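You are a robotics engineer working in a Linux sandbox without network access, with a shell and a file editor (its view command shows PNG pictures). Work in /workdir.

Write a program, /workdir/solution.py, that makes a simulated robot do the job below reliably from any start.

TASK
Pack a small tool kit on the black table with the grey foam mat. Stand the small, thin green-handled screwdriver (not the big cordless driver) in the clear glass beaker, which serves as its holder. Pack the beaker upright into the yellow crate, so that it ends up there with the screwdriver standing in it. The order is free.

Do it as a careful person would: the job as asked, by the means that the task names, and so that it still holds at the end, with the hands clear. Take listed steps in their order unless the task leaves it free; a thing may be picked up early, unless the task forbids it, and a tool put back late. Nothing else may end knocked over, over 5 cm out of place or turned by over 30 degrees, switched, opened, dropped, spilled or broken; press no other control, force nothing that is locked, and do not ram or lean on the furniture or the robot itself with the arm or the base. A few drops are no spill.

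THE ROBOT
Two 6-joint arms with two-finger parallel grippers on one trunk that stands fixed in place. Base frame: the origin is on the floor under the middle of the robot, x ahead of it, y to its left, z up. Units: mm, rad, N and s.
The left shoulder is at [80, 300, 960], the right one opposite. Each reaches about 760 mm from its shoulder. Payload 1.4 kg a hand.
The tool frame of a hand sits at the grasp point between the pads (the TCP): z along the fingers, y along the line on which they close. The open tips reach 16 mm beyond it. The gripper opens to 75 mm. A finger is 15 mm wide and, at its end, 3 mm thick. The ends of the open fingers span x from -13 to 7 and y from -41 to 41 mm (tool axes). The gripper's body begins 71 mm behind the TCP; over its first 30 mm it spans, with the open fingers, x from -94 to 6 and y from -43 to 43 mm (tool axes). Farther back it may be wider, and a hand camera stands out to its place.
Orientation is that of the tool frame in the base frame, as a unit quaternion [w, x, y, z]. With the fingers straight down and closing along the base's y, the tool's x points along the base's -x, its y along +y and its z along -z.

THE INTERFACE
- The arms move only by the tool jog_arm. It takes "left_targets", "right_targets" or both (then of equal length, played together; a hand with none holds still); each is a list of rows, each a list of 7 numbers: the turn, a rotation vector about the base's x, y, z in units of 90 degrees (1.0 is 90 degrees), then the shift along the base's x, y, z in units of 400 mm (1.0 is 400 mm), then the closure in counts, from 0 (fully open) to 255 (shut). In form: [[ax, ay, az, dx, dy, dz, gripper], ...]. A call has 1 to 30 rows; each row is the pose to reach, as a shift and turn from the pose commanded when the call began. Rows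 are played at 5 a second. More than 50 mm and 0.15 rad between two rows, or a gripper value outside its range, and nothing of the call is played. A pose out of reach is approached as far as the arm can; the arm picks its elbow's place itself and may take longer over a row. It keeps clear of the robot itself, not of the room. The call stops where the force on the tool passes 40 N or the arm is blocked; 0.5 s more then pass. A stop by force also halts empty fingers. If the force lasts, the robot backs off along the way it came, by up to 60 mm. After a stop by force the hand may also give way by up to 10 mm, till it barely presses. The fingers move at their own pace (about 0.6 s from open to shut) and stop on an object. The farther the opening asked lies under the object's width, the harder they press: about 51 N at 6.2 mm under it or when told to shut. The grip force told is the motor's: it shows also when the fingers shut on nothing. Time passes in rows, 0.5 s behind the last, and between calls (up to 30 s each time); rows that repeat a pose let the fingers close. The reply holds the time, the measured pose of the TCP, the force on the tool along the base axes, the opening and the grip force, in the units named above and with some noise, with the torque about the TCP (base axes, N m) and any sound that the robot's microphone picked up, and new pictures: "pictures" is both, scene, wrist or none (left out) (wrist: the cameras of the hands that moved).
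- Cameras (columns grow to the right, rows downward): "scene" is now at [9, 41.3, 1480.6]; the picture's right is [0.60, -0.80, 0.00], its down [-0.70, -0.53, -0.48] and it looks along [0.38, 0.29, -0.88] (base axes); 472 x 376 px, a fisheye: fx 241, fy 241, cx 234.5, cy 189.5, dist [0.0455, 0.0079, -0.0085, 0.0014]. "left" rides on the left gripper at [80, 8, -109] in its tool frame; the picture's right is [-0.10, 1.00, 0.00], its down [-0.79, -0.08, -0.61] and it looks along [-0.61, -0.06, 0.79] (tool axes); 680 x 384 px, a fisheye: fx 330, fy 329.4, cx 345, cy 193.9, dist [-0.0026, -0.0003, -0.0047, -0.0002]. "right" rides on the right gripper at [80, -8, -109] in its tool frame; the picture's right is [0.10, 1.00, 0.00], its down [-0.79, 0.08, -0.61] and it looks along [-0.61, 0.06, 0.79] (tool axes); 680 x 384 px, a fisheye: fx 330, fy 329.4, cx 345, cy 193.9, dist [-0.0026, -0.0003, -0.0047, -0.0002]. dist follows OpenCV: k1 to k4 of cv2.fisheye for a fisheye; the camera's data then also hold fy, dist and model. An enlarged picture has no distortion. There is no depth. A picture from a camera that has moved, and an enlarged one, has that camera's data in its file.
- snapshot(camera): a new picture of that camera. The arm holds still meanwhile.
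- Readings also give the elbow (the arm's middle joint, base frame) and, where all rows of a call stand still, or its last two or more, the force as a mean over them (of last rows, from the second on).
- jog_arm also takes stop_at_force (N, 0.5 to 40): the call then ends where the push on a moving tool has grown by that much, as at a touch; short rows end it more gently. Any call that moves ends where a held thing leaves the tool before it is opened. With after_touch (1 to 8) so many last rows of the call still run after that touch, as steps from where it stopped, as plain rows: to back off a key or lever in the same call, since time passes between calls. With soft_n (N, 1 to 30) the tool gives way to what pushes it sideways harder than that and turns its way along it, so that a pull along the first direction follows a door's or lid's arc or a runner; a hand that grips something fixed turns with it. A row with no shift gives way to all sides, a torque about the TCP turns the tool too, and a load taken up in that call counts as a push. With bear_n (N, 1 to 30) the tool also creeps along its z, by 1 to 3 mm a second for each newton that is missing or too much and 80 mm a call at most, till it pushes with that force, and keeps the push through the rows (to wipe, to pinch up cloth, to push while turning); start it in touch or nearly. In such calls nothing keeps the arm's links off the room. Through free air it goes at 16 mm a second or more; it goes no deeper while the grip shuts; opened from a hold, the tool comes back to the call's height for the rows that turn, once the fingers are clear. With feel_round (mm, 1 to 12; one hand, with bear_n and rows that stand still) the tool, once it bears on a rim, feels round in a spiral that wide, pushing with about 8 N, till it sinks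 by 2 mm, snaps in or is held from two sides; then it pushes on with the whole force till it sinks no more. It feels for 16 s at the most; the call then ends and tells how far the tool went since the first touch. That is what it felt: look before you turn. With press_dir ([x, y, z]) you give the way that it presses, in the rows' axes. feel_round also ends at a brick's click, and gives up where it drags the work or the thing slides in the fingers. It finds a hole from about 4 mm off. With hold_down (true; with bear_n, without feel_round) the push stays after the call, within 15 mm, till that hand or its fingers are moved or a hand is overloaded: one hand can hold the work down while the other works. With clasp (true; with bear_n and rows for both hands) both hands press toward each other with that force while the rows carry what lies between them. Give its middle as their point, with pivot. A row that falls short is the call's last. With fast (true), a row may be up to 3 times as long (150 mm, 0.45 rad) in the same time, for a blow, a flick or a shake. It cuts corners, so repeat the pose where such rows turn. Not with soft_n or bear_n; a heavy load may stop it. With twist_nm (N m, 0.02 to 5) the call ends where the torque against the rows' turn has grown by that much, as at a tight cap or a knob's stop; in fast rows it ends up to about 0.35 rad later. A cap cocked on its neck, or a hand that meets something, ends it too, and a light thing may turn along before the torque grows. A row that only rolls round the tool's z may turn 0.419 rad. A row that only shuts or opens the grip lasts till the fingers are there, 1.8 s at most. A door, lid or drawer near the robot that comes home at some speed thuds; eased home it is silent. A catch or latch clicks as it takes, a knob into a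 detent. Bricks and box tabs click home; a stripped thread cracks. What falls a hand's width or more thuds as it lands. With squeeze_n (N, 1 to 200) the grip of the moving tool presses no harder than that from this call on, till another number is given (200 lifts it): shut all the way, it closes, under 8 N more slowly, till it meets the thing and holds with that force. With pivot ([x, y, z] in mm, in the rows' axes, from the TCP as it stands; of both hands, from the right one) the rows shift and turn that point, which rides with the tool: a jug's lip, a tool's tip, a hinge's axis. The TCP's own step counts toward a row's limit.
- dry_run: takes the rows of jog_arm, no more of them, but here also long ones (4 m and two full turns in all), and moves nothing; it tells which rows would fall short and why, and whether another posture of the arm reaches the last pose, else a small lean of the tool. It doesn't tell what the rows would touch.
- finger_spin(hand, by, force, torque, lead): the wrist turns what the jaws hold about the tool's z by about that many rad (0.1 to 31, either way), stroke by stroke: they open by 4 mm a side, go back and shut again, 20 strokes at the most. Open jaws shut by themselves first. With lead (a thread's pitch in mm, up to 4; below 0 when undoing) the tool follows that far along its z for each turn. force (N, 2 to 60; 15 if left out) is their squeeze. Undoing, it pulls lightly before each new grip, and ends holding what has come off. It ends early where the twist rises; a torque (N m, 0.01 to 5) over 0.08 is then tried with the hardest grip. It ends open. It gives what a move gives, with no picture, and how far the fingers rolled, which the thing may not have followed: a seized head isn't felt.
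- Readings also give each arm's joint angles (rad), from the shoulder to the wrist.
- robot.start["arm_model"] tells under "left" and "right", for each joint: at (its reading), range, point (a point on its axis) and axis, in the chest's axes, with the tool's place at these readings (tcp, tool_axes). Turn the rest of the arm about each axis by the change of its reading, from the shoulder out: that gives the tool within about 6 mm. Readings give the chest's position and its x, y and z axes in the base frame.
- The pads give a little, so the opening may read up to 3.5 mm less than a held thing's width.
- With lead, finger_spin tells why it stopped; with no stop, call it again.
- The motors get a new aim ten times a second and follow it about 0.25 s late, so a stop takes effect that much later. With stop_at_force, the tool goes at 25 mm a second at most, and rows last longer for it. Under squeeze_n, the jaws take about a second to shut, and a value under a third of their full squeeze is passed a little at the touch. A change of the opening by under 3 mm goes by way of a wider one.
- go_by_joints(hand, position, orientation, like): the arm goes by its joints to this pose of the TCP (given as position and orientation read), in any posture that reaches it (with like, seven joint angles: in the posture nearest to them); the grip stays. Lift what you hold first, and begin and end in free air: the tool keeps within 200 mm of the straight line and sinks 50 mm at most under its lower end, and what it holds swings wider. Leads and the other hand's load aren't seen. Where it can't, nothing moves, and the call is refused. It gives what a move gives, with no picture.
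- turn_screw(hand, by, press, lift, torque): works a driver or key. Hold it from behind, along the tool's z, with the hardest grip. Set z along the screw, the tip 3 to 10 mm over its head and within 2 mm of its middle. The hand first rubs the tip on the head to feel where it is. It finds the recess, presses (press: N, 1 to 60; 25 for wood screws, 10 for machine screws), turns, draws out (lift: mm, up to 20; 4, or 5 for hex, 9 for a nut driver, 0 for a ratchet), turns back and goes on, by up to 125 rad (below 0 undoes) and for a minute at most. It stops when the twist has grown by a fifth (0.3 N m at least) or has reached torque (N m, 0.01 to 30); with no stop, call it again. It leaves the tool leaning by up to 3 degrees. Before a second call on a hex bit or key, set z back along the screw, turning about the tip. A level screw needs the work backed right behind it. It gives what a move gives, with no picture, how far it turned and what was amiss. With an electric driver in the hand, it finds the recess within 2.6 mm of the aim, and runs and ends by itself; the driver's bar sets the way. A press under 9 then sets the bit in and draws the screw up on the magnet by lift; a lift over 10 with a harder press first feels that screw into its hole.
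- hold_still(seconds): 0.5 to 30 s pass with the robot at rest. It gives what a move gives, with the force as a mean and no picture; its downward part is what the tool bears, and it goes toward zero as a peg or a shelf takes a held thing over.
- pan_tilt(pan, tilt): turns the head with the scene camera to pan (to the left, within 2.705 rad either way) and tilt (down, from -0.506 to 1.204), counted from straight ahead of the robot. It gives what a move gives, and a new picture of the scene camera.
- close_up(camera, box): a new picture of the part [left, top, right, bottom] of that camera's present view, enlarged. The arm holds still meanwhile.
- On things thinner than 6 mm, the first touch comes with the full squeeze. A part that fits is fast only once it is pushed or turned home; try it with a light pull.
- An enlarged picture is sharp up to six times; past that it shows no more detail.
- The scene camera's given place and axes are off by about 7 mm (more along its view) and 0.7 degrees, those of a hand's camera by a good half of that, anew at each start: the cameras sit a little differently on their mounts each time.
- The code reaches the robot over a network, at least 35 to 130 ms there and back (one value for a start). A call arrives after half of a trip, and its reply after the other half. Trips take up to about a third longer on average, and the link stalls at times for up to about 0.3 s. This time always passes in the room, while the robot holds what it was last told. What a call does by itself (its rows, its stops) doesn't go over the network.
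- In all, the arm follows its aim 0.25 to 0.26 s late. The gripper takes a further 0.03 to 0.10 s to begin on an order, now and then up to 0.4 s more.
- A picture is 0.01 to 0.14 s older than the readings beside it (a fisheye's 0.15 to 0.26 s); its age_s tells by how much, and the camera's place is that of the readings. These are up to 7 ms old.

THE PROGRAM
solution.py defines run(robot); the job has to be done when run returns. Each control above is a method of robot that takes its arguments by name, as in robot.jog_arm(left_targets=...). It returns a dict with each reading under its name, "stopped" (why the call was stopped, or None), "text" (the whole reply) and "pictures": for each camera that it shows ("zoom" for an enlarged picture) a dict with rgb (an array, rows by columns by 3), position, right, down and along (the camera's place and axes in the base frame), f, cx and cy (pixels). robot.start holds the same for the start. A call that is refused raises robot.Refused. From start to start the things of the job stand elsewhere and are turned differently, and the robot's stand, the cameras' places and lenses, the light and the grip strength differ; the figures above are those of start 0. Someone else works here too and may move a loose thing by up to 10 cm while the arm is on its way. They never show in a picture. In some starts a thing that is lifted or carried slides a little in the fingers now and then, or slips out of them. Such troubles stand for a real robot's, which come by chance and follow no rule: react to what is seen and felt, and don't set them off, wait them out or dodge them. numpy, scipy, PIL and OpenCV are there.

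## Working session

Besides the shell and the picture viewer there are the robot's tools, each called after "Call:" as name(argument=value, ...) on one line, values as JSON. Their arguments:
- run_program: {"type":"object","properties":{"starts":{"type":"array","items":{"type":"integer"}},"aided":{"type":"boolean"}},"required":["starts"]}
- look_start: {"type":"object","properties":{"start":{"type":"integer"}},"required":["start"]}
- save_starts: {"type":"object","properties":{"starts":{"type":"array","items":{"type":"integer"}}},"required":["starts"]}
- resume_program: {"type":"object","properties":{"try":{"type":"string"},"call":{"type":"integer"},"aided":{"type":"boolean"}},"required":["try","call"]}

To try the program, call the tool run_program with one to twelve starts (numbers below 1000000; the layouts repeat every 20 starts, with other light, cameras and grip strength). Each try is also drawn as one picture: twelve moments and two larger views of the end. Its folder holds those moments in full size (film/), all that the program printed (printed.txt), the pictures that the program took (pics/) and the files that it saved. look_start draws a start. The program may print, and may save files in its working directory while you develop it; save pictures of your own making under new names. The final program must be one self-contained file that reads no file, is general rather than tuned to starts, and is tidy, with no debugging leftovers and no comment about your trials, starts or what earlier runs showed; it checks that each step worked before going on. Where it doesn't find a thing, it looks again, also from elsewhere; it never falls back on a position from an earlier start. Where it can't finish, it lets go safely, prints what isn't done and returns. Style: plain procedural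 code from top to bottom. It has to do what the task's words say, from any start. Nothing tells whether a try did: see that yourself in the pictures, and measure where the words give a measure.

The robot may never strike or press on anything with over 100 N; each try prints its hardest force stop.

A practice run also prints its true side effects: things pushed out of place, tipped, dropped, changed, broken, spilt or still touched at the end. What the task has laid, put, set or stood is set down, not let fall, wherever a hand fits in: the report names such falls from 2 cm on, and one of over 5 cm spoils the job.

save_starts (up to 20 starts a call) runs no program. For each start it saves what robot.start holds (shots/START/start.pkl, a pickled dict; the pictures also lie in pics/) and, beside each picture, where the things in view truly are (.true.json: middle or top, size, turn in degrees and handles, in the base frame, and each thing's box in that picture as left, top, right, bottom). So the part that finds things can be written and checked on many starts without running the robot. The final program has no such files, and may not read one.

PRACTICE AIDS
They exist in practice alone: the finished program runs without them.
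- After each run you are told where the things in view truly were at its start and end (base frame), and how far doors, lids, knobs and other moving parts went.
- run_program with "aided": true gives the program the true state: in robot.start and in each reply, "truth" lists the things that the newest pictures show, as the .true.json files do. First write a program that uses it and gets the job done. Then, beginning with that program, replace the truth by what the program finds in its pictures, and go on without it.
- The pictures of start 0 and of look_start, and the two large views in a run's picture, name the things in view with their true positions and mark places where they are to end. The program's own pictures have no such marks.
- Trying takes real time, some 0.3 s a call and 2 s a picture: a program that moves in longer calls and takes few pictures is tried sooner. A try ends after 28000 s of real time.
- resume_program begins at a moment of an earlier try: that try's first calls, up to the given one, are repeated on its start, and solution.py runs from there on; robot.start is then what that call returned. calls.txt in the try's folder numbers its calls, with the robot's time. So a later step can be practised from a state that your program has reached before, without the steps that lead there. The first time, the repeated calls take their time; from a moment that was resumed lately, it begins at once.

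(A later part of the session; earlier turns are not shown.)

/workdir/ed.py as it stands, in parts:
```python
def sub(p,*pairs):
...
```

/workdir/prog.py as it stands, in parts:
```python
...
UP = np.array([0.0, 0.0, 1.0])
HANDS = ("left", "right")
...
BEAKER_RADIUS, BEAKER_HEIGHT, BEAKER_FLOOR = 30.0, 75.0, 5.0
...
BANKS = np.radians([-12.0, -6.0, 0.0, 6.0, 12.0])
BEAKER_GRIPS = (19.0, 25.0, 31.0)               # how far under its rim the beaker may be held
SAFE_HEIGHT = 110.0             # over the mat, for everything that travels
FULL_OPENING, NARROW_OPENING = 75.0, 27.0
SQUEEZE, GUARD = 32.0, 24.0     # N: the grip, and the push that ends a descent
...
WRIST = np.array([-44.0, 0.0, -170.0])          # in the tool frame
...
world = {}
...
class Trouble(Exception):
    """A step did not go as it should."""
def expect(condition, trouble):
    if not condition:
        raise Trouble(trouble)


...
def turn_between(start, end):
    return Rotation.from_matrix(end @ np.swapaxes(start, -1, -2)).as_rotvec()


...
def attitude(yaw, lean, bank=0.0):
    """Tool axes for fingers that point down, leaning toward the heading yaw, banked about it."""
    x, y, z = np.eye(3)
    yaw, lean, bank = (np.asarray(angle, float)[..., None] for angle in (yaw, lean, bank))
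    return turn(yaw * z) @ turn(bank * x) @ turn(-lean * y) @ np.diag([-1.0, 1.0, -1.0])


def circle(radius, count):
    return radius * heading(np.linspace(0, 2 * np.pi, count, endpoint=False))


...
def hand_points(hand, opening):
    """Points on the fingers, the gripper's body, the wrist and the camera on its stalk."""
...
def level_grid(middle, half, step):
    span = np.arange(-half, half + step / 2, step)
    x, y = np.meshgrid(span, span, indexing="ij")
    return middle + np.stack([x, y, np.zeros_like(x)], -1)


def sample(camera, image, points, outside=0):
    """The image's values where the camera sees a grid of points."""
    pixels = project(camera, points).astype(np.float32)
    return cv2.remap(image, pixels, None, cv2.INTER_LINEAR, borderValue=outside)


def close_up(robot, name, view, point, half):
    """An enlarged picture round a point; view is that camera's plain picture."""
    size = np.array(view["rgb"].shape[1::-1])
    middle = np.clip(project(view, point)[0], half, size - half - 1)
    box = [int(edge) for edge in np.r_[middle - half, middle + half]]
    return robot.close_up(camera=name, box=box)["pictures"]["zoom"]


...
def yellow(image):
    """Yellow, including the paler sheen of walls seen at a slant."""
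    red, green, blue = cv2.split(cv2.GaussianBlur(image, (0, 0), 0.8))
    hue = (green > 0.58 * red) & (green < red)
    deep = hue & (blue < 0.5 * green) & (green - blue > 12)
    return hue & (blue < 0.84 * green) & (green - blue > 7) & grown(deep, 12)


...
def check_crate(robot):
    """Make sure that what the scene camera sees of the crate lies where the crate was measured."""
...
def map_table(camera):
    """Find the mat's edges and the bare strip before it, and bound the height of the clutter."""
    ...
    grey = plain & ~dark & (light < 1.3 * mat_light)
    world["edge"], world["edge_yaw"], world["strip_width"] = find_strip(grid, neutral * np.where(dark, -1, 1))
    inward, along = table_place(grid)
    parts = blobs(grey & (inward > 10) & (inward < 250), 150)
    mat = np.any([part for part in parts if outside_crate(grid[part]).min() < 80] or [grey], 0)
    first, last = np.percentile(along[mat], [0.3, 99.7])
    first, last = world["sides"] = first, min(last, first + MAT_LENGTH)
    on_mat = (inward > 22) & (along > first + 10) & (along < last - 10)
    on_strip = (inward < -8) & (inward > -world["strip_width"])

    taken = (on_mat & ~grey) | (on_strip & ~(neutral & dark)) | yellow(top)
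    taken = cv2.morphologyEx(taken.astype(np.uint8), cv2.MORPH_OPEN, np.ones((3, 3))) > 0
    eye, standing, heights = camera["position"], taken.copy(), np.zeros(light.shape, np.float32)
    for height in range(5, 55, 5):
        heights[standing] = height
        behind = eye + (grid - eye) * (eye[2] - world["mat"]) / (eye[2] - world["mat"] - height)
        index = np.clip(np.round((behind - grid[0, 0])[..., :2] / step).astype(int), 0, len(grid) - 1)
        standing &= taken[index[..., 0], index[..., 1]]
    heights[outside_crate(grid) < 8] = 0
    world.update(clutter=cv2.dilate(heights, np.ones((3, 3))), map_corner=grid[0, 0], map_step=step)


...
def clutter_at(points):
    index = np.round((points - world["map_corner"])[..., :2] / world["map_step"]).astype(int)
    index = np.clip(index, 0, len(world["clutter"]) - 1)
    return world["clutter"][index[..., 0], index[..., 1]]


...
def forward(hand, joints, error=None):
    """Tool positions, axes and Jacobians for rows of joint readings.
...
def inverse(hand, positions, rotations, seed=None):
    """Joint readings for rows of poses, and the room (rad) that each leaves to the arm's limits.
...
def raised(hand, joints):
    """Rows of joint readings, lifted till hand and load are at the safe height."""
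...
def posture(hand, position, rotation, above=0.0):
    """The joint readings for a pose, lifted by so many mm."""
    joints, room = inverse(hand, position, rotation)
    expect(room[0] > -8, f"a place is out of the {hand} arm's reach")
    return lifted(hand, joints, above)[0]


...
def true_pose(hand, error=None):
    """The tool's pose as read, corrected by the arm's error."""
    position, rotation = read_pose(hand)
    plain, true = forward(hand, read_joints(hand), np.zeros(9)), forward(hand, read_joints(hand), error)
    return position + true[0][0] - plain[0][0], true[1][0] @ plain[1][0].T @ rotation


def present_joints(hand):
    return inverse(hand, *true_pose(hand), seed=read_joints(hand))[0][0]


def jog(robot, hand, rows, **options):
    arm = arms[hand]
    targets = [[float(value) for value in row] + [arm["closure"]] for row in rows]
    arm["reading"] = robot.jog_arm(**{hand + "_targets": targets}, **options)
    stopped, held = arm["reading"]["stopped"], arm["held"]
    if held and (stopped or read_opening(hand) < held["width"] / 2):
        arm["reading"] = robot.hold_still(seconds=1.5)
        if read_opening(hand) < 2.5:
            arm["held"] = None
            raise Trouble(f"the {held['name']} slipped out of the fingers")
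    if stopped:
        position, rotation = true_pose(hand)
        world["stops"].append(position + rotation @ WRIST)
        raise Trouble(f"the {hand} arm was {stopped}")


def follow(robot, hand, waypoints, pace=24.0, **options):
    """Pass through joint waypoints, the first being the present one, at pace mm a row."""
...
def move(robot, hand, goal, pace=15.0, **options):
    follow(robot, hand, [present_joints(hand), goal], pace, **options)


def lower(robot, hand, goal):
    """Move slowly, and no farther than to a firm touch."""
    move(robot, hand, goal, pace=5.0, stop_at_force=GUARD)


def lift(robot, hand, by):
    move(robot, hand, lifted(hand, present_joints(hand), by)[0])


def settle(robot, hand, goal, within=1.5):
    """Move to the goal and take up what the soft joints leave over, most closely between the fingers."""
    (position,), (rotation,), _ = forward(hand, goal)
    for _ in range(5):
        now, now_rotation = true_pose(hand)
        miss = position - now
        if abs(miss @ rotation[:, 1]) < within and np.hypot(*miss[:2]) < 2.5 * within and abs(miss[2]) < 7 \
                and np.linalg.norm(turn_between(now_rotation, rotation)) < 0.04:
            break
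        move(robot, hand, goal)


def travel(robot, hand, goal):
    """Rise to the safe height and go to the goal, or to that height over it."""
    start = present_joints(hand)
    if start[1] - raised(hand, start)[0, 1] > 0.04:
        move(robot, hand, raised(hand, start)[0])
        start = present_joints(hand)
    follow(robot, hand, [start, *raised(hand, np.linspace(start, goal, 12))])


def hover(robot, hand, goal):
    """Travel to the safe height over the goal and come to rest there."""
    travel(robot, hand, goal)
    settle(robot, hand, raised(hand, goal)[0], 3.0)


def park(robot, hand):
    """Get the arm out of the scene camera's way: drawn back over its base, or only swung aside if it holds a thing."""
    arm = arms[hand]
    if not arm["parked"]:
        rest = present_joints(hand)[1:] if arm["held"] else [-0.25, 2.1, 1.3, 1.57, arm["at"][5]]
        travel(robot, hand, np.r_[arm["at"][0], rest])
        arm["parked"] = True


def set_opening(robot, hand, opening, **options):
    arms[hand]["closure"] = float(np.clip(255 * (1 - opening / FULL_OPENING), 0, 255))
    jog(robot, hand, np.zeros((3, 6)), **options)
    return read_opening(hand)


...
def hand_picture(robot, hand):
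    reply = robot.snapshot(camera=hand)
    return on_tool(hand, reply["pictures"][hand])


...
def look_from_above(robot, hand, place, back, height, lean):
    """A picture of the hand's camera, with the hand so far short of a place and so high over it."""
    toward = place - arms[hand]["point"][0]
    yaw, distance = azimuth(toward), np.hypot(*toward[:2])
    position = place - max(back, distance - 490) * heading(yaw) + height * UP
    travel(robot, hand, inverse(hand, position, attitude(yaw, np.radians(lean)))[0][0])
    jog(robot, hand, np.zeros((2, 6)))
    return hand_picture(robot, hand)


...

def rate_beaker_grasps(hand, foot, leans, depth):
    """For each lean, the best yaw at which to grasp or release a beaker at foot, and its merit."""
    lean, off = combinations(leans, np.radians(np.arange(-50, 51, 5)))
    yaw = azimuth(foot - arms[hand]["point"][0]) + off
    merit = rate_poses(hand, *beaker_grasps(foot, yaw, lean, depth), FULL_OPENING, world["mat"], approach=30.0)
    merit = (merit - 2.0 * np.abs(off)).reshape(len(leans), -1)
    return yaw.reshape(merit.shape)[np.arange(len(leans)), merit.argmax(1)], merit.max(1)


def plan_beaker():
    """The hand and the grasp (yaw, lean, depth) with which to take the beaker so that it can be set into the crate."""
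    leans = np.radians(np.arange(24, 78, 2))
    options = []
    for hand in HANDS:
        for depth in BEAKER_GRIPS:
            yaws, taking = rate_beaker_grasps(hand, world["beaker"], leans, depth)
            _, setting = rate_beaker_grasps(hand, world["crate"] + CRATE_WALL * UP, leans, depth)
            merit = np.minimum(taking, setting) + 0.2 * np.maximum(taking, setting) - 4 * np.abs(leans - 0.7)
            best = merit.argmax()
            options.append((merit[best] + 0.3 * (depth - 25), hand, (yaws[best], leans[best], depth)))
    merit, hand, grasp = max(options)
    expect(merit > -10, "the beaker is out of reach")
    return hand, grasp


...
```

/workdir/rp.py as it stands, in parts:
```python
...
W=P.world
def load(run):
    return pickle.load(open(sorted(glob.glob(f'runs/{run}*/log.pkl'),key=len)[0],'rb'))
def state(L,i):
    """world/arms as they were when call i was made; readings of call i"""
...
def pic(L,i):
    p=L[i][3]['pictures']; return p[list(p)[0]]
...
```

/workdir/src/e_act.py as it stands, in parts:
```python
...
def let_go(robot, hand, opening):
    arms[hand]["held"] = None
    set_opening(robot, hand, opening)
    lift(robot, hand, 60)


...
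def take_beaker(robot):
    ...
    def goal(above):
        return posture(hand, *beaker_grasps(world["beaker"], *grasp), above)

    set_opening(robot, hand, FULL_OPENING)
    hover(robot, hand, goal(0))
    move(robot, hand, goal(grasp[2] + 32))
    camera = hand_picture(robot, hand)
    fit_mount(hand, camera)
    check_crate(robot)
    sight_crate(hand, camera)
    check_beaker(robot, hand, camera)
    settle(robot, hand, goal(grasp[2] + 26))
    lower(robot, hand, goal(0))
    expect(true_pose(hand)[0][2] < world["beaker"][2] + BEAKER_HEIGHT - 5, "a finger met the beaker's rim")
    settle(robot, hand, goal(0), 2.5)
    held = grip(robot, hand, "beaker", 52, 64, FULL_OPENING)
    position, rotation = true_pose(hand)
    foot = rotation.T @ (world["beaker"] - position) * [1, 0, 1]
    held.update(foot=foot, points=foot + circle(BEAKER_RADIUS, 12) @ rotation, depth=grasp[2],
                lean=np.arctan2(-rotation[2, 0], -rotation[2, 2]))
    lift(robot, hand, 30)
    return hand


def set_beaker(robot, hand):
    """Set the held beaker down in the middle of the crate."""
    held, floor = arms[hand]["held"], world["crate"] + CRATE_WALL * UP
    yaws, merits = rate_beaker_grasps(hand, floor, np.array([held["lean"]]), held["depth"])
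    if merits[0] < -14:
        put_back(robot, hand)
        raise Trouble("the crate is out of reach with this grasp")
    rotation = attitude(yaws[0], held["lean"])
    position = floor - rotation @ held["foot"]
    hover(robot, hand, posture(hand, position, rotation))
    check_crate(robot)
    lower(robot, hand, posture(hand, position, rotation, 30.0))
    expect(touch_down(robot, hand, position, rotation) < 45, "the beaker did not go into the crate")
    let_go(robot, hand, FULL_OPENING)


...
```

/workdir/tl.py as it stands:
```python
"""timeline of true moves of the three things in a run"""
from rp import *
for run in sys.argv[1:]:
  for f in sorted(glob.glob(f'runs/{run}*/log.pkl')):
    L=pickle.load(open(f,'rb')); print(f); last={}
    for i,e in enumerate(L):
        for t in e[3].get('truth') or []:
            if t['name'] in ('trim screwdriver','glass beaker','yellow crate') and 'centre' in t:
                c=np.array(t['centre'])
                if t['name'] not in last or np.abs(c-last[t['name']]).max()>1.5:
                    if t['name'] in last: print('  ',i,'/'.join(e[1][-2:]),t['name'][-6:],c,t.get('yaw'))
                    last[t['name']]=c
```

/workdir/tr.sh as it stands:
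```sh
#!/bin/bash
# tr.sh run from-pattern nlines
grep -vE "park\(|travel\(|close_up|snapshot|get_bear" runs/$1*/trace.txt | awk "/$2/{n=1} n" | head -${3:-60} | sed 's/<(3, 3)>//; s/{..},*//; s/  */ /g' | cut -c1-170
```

```bash
cd /workdir && python3 - <<'E'
from rp import *
L=load('011_start12')
for i in (29,30,31,32,35,36,38,39):
    print(i,[t for t in L[i][3]['truth'] if t['name']=='glass beaker'])
im=pic(L,34)['rgb'][...,::-1]; print(im.shape)
L2=load('011_start0'); im2=pic(L2,31)['rgb'][...,::-1]
cv2.imwrite('pics/m.png',np.hstack([im,im2]))
L=load('011_start11'); print(L[30][3]['text'][-600:])
E
./tr.sh 011_start14 'take_beaker.*=> [lr]' 40 | tail -22; grep -h "plan_beaker" runs/011*/trace.txt | awk '{print $4}' | tr '\n' ' '
```

```text
29 [{'name': 'glass beaker', 'centre': [602.0, -39.0, 926.0], 'size': [60.0, 58.0, 75.0], 'yaw': 178.0, 'tilt': 0, 'foot_top_z': [888.0, 963.0]}]
30 [{'name': 'glass beaker', 'centre': [599.0, -37.0, 931.0], 'size': [60.0, 58.0, 75.0], 'yaw': 178.0, 'tilt': 0, 'foot_top_z': [893.0, 968.0]}]
31 [{'name': 'glass beaker', 'centre': [599.0, -36.0, 1028.0], 'size': [60.0, 58.0, 75.0], 'yaw': 178.0, 'tilt': 22, 'foot_top_z': [978.0, 1078.0]}]
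32 [{'name': 'glass beaker', 'centre': [605.0, 104.0, 1028.0], 'size': [60.0, 58.0, 75.0], 'yaw': -149.0, 'tilt': 23, 'foot_top_z': [977.0, 1079.0]}]
35 [{'name': 'glass beaker', 'centre': [607.0, 107.0, 960.0], 'size': [60.0, 58.0, 75.0], 'yaw': -149.0, 'tilt': 17, 'foot_top_z': [912.0, 1008.0]}]
36 [{'name': 'glass beaker', 'centre': [613.0, 105.0, 934.0], 'size': [60.0, 58.0, 75.0], 'yaw': -150.0, 'tilt': 14, 'foot_top_z': [888.0, 981.0]}]
38 [{'name': 'glass beaker', 'centre': [619.0, 103.0, 935.0], 'size': [60.0, 58.0, 75.0], 'yaw': -150.0, 'tilt': 16, 'foot_top_z': [888.0, 982.0]}]
39 [{'name': 'glass beaker', 'centre': [631.0, 103.0, 930.0], 'size': [60.0, 58.0, 75.0], 'yaw': -148.0, 'tilt': 0, 'foot_top_z': [892.0, 967.0]}]
(472, 472, 3)
r as the arm can: row 1 (row 1: the arm would meet the other arm; short by 13.0 mm and 0.035 rad)
right_position: [464.0, 3.9, 1044.2]
right_orientation: [0.266, -0.3, 0.911, 0.097]
right_contact_force: [-2.8, -2.1, -1.8]
right_torque: [0.0, -0.02, -0.01]
right_grip_width: 75.0
right_gripper_force: 0.0
right_joint angles: [0.639, 0.654, 0.0, 0.747, 1.166, 1.555, 0.007]
right_elbow: [205.2, -192.1, 1169.0]
left joints allow a turn about the tool's z of: [0.0, -2.269]
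chest position: [-0.3, 0.1, 959.8]
chest axes: [[1.0, 0.0, 0.0], [0.0, 1.0, 0.0], [0.0, 0.0, 1.0]]
head pan, tilt: [0.147, 0.775]
 59.6 #44 jog r n=7 d=[8.1,1.7,-67.3] -> [659.6,-48.5,1009.3] F=[0.5, 0.4, 1.1] w=74.9 g=0.1 
 59.6 fit_mount(right,) => None [ 4.5 2. -0.6] 0.67
 59.6 check_crate() => None
 59.6 sight_crate(right,) => True err [ 0.3 0.1 0.7 0.4 2.2 -0.3] [ 1.3 -10.5 0.6] tcp [ 0.3 -14.7 -7.8]
 59.6 check_beaker(,right,) => None
 59.6 beaker_near(,[661.9,-48.,882.9],7) => ([663.9,-48.5,882.9],0.54)
 59.6 settle(,right,[0.41,0.78,1.11,0.07,1.55,0.01]) => None
 61.7 #48 jog r n=4 d=[9.1,-3.,-25.3] -> [664.,-47.6,975.1] F=[-6.5, -1.8, -1.2] w=74.9 g=0.0 
 62.9 #49 jog r n=3 d=[1.6,-0.1,8.8] -> [666.8,-48.2,981.9] F=[-2.6, -1.4, -1.6] w=74.9 g=0.0 
 65.8 #50 jog r n=11 d=[-0.5,0.7,-43.2] -> [668.2,-48.7,951.5] F=[-5.0, -1.7, 1.2] w=74.9 g=0.0 
 65.8 settle(,right,[0.41,0.85,1.11,0.07,1.55,0.01],2.50) => None
 67.0 #51 jog r n=3 d=[-2.3,1.1,-12.7] -> [668.,-47.8,950.9] F=[-4.3, -2.4, 2.8] w=74.9 g=0.1 
 68.2 #52 jog r n=3 d=[-2.1,0.2,-12.1] -> [668.,-47.8,950.2] F=[-1.8, -1.1, 7.3] w=74.9 g=0.1 
 69.5 #53 jog r n=3 d=[-2.1,0.2,-11.4] -> [668.,-47.4,949.8] F=[-5.6, -1.9, 8.6] w=74.9 g=0.1 
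 70.7 #54 jog r n=3 d=[-2.1,-0.2,-11.] -> [668.1,-46.6,948.7] F=[-9.1, -3.2, 9.3] w=74.9 g=0.1 
 71.9 #55 jog r n=3 d=[-2.2,-1.,-9.9] -> [668.3,-47.4,948.1] F=[0.2, 0.4, 15.0] w=74.9 g=0.1 
 73.9 #56 jog r n=3 d=[0.,0.,0.] -> [668.4,-47.4,948.2] F=[-2.2, -0.9, 13.0] w=56.9 g=26.9 
 75.6 #57 jog r n=5 d=[-0.5,-0.2,30.1] -> [667.,-47.,954.4] F=[9.2, 3.2, 7.8] w=56.9 g=27.3 
 75.6 set_beaker(,right) => None
 75.6 hover(,right,[0.66,1.05,0.71,0.27,1.74,0.11]) => None
 78.2 #58 jog r n=10 d=[-9.,-3.9,109.8] -> [649.2,-53.7,1010.] F=[4.4, 2.5, -0.9] w=56.9 g=27.2 
 81.0 #59 jog r n=11 d=[-35.6,143.9,52.8] -> [612.,89.7,1074.4] F=[-5.4, -6.1, -2.4] w=56.9 g=27.1 
(left,(-0.46,0.77,19.00)) (left,(-0.46,0.77,19.00)) (left,(-0.63,0.80,31.00)) (left,(-0.63,0.80,31.00)) (left,(-0.64,0.94,19.00)) (left,(-1.31,1.12,19.00)) (right,(0.64,1.05,19.00)) (left,(-0.79,0.94,31.00)) (left,(-0.79,0.94,31.00)) (left,(-0.55,0.84,19.00)) (left,(-0.55,0.84,19.00)) (left,(-0.84,0.87,19.00)) (left,(-0.66,0.84,19.00)) (right,(0.40,1.05,19.00)) (right,(0.40,1.08,19.00)) (left,(-1.06,0.73,19.00)) (left,(-1.06,0.73,19.00)) (left,(-0.47,0.84,19.00)) (left,(-1.00,0.80,19.00)) (left,(-1.00,0.84,19.00)) (left,(-0.90,0.91,19.00)) (left,(-0.90,0.91,19.00)) 
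```

```bash
cd /workdir && sed -i "s/t.get('yaw'))/t.get('yaw'),t.get('tilt'))/" tl.py && python3 - <<'E'
from rp import *
from prog import *
L=load('011_start14')
state(L,55)
j=max(j for j in range(55) if L[j][0]=='close_up' and L[j][1][-1]=='work'); c=pic(L,j); map_table(c)
p,R=true_pose('right'); pts=p+hand_points('right',75)@R.T
grid=level_grid(W['crate']+[-10,-130,0],170,0.5); top=sample(c,c['rgb'],grid)[...,::-1].copy()
cl=clutter_at(grid); top2=cv2.applyColorMap((cl*5).astype(np.uint8),cv2.COLORMAP_JET)
for q in pts:
    ij=((q-grid[0,0])[:2]/0.5).astype(int); h=q[2]-W['mat']
    if h<60:
        for t in (top,top2): cv2.circle(t,(ij[1],ij[0]),3,(0,0,255) if h<40 else (0,255,255),-1); cv2.putText(t,f'{h:.0f}',(ij[1]+3,ij[0]),0,.35,(255,255,255),1)
cv2.imwrite('pics/m.png',np.hstack([top,top2]))
print([t for t in L[0][3]['truth'] if 'driver' in t['name']]); print(W['mat'],W['crate'])
E
```

```text
[{'name': 'trim screwdriver', 'centre': [661.0, 225.0, 894.0], 'size': [88.0, 12.0, 14.0], 'yaw': 164.0, 'tilt': 30, 'foot_top_z': [885.0, 903.0]}, {'name': 'cordless driver', 'centre': [589.0, -168.0, 908.0], 'size': [100.0, 145.0, 40.0], 'yaw': 4.0, 'tilt': 0, 'foot_top_z': [887.0, 928.0]}, {'name': 'driver chuck', 'centre': [650.0, -111.0, 908.0], 'moves': 'turns', 'axis': [1.0, 0.07, 0.0], 'pivot': [650.0, -111.0, 908.0], 'now': 0.0, 'shut_open': [0.0, 360.0]}]
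882.8523423146842 [616.9  93.5 882.9]
```

View /workdir/pics/m.png

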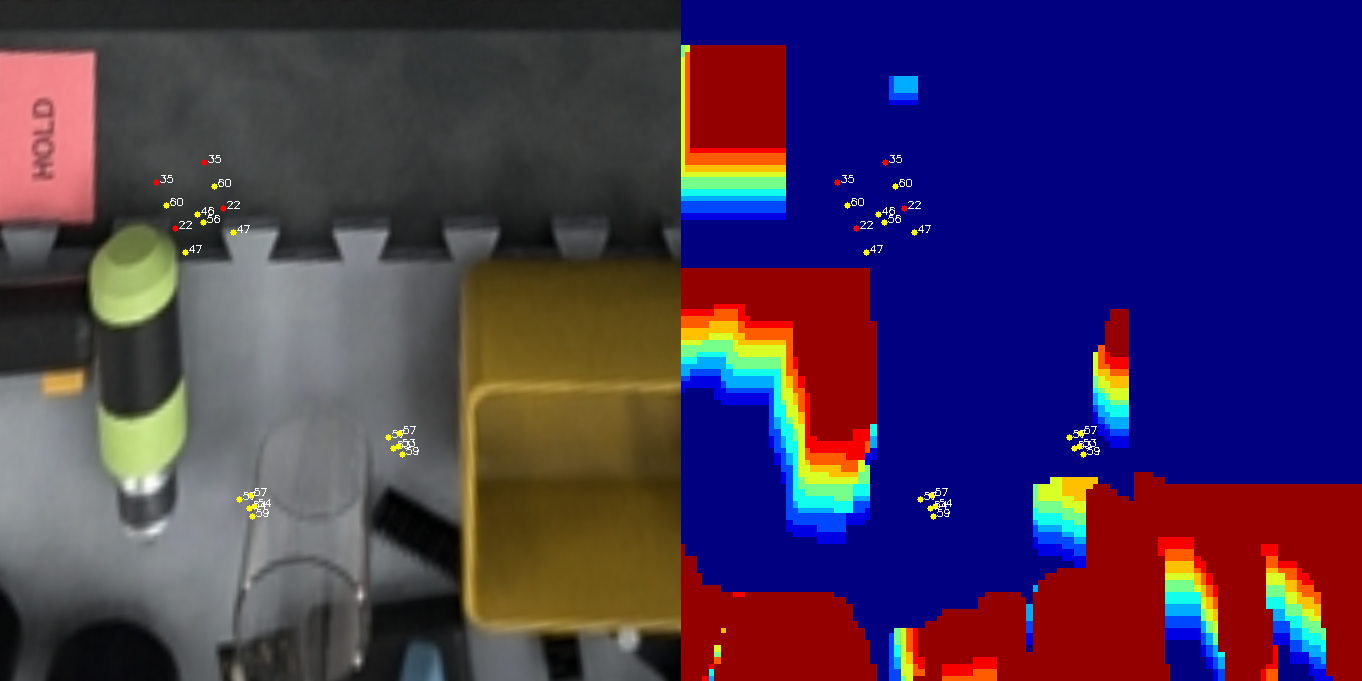

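```bash
cd /workdir && python3 - <<'E'
from ed import sub
sub('src/b_see.py',
 ("""    on_strip = (inward < -8) & (inward > -world["strip_width"])

    taken = (on_mat & ~grey) | (on_strip & ~(neutral & dark)) | yellow(top)""",
  """    on_strip = (inward < -8) & (inward > -world["strip_width"])
    on_teeth = (inward >= -8) & (inward <= 22)

    taken = (on_mat & ~grey) | (on_strip & ~(neutral & dark)) | (on_teeth & ~neutral) | yellow(top)"""),
 ("clutter=cv2.dilate(heights, np.ones((3, 3)))","clutter=cv2.dilate(heights, np.ones((5, 5)))"))
sub('src/a_base.py',
 ("FULL_OPENING, NARROW_OPENING = 75.0, 27.0","FULL_OPENING, CRATE_OPENING, NARROW_OPENING = 75.0, 70.0, 27.0"),
 ("(19.0, 25.0, 31.0)","(19.0, 24.0, 29.0)"))
sub('src/c_arm.py',
 (("def lift(robot","def settle("),""),
 (("def settle(","def park("),'''def settle(robot, hand, goal, within=1.5):
    """Move to the goal and take up what the soft joints leave over, most closely between the fingers."""
    (position,), (rotation,), _ = forward(hand, goal)
    for _ in range(5):
        now, now_rotation = true_pose(hand)
        miss = position - now
        if abs(miss @ rotation[:, 1]) < within and np.hypot(*miss[:2]) < 2.5 * within and abs(miss[2]) < 7 \\
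                and np.linalg.norm(turn_between(now_rotation, rotation)) < 0.04:
            return
        move(robot, hand, goal)
    expect(np.linalg.norm(position - true_pose(hand)[0]) < 14, f"the {hand} hand did not get to its place")


def travel(robot, hand, goal):
    """Rise to the safe height and go to the goal, or to that height over it."""
    for _ in range(3):
        start = present_joints(hand)
        if start[1] - raised(hand, start)[0, 1] > 0.04:
            move(robot, hand, raised(hand, start)[0])
    start = present_joints(hand)
    follow(robot, hand, [start, *raised(hand, np.linspace(start, goal, 12))])


'''),
 ("def set_opening(",'''def hover(robot, hand, goal):
    """With the other arm out of the way, travel to the safe height over the goal and come to rest there."""
    park(robot, HANDS[1 - HANDS.index(hand)])
    travel(robot, hand, goal)
    settle(robot, hand, raised(hand, goal)[0], 3.0)


def set_opening('''),
 ("""    if stopped:
        position, rotation = true_pose(hand)
        world["stops"].append(position + rotation @ WRIST)
        raise Trouble(f"the {hand} arm was {stopped}")
""","""    expect_free(hand, not stopped, f"the {hand} arm was {stopped}")
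"""),
 ("def jog(",'''def expect_free(hand, condition, trouble):
    """Like expect, but later plans keep the wrist away from where it was held up."""
    if not condition:
        position, rotation = true_pose(hand)
        world["stops"].append(position + rotation @ WRIST)
        raise Trouble(trouble)


def jog('''),
 ("""    travel(robot, hand, inverse(hand, position, attitude(yaw, np.radians(lean)))[0][0])
    jog(robot, hand, np.zeros((2, 6)))
""","""    hover(robot, hand, posture(hand, position, attitude(yaw, np.radians(lean))))
"""))
sub('src/d_plan.py',
 ("def rate_beaker_grasps(hand, foot, leans, depth):","def rate_beaker_grasps(hand, foot, leans, depth, opening):"),
 ("depth), FULL_OPENING, world","depth), opening, world"),
 ('world["beaker"], leans, depth)','world["beaker"], leans, depth, FULL_OPENING)'),
 ('UP, leans, depth)','UP, leans, depth, CRATE_OPENING)'),
 (("            merit = np.minimum(taking, setting) + 0.2","    merit, hand, grasp = max"),'''            merit = np.minimum(np.minimum(taking, setting), 7) + 0.1 * (taking + setting) - 4 * np.abs(leans - 0.7)
            best = merit.argmax()
            options.append((merit[best] + 0.2 * (depth - 24), hand, (yaws[best], leans[best], depth)))
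'''))
sub('src/e_act.py',
 ("    set_opening(robot, hand, opening)\n    lift(robot, hand, 60)\n","    set_opening(robot, hand, opening)\n"),
 ("    lift(robot, hand, 30)\n",""),
 ('''    lower(robot, hand, goal(0))
    expect(true_pose(hand)[0][2] < world["beaker"][2] + BEAKER_HEIGHT - 5, "a finger met the beaker's rim")
    settle(robot, hand, goal(0), 2.5)
''','''    for _ in range(2):
        lower(robot, hand, goal(0))
        depth = world["beaker"][2] + BEAKER_HEIGHT - true_pose(hand)[0][2]
        if depth > grasp[2] - 3:
            break
    expect_free(hand, depth > 11, "the fingers did not get down beside the beaker")
    settle(robot, hand, goal(grasp[2] - depth), 2.5)
'''),
 ('held["depth"])','held["depth"], CRATE_OPENING)'),
 ("depth=grasp[2],","depth=depth,"),
 ('''    check_crate(robot)
    lower(robot, hand, posture(hand, position, rotation, 30.0))''','''    check_crate(robot)
    hand_picture(robot, hand)
    lower(robot, hand, posture(hand, position, rotation, 30.0))'''),
 ('''"the beaker did not go into the crate")
    let_go(robot, hand, FULL_OPENING)''','''"the beaker did not go into the crate")
    let_go(robot, hand, CRATE_OPENING)'''))
E
./build.sh dev; python3 - <<'E'
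from rp import *
from prog import *
for f in sorted(glob.glob('runs/011_*')):
    L=load(f[5:])
    i=max(i for i,e in enumerate(L) if 'take_beaker' in e[1] and 'get_bearings' not in e[1])
    state(L,i); j=max(j for j in range(i) if L[j][0]=='close_up' and L[j][1][-1]=='work'); map_table(pic(L,j))
    h,g=plan_beaker()
    a=rate_beaker_grasps(h,W['beaker'],np.array([g[1]]),g[2],75)[1]; b=rate_beaker_grasps(h,W['crate']+4*UP,np.array([g[1]]),g[2],70)[1]
    print(f[5:],h,np.degrees(g[:2]),g[2],a,b)
E
```

```text
1269 prog.py
011_start0 left [-26.4  44. ] 24.0 [12.7] [9.3]
011_start10 left [-36.7  54. ] 19.0 [7.6] [9.9]
011_start11 right [31.5 62. ] 19.0 [13.8] [2.7]
011_start12 left [-36.5  48. ] 24.0 [10.4] [8.]
011_start14 right [17.6 62. ] 19.0 [13.8] [2.9]
011_start15 left [-32.2  46. ] 29.0 [12.5] [6.6]
011_start3 left [-52.4  46. ] 19.0 [7.9] [11.6]
011_start8 left [13.7 64. ] 19.0 [7.2] [6.1]
```

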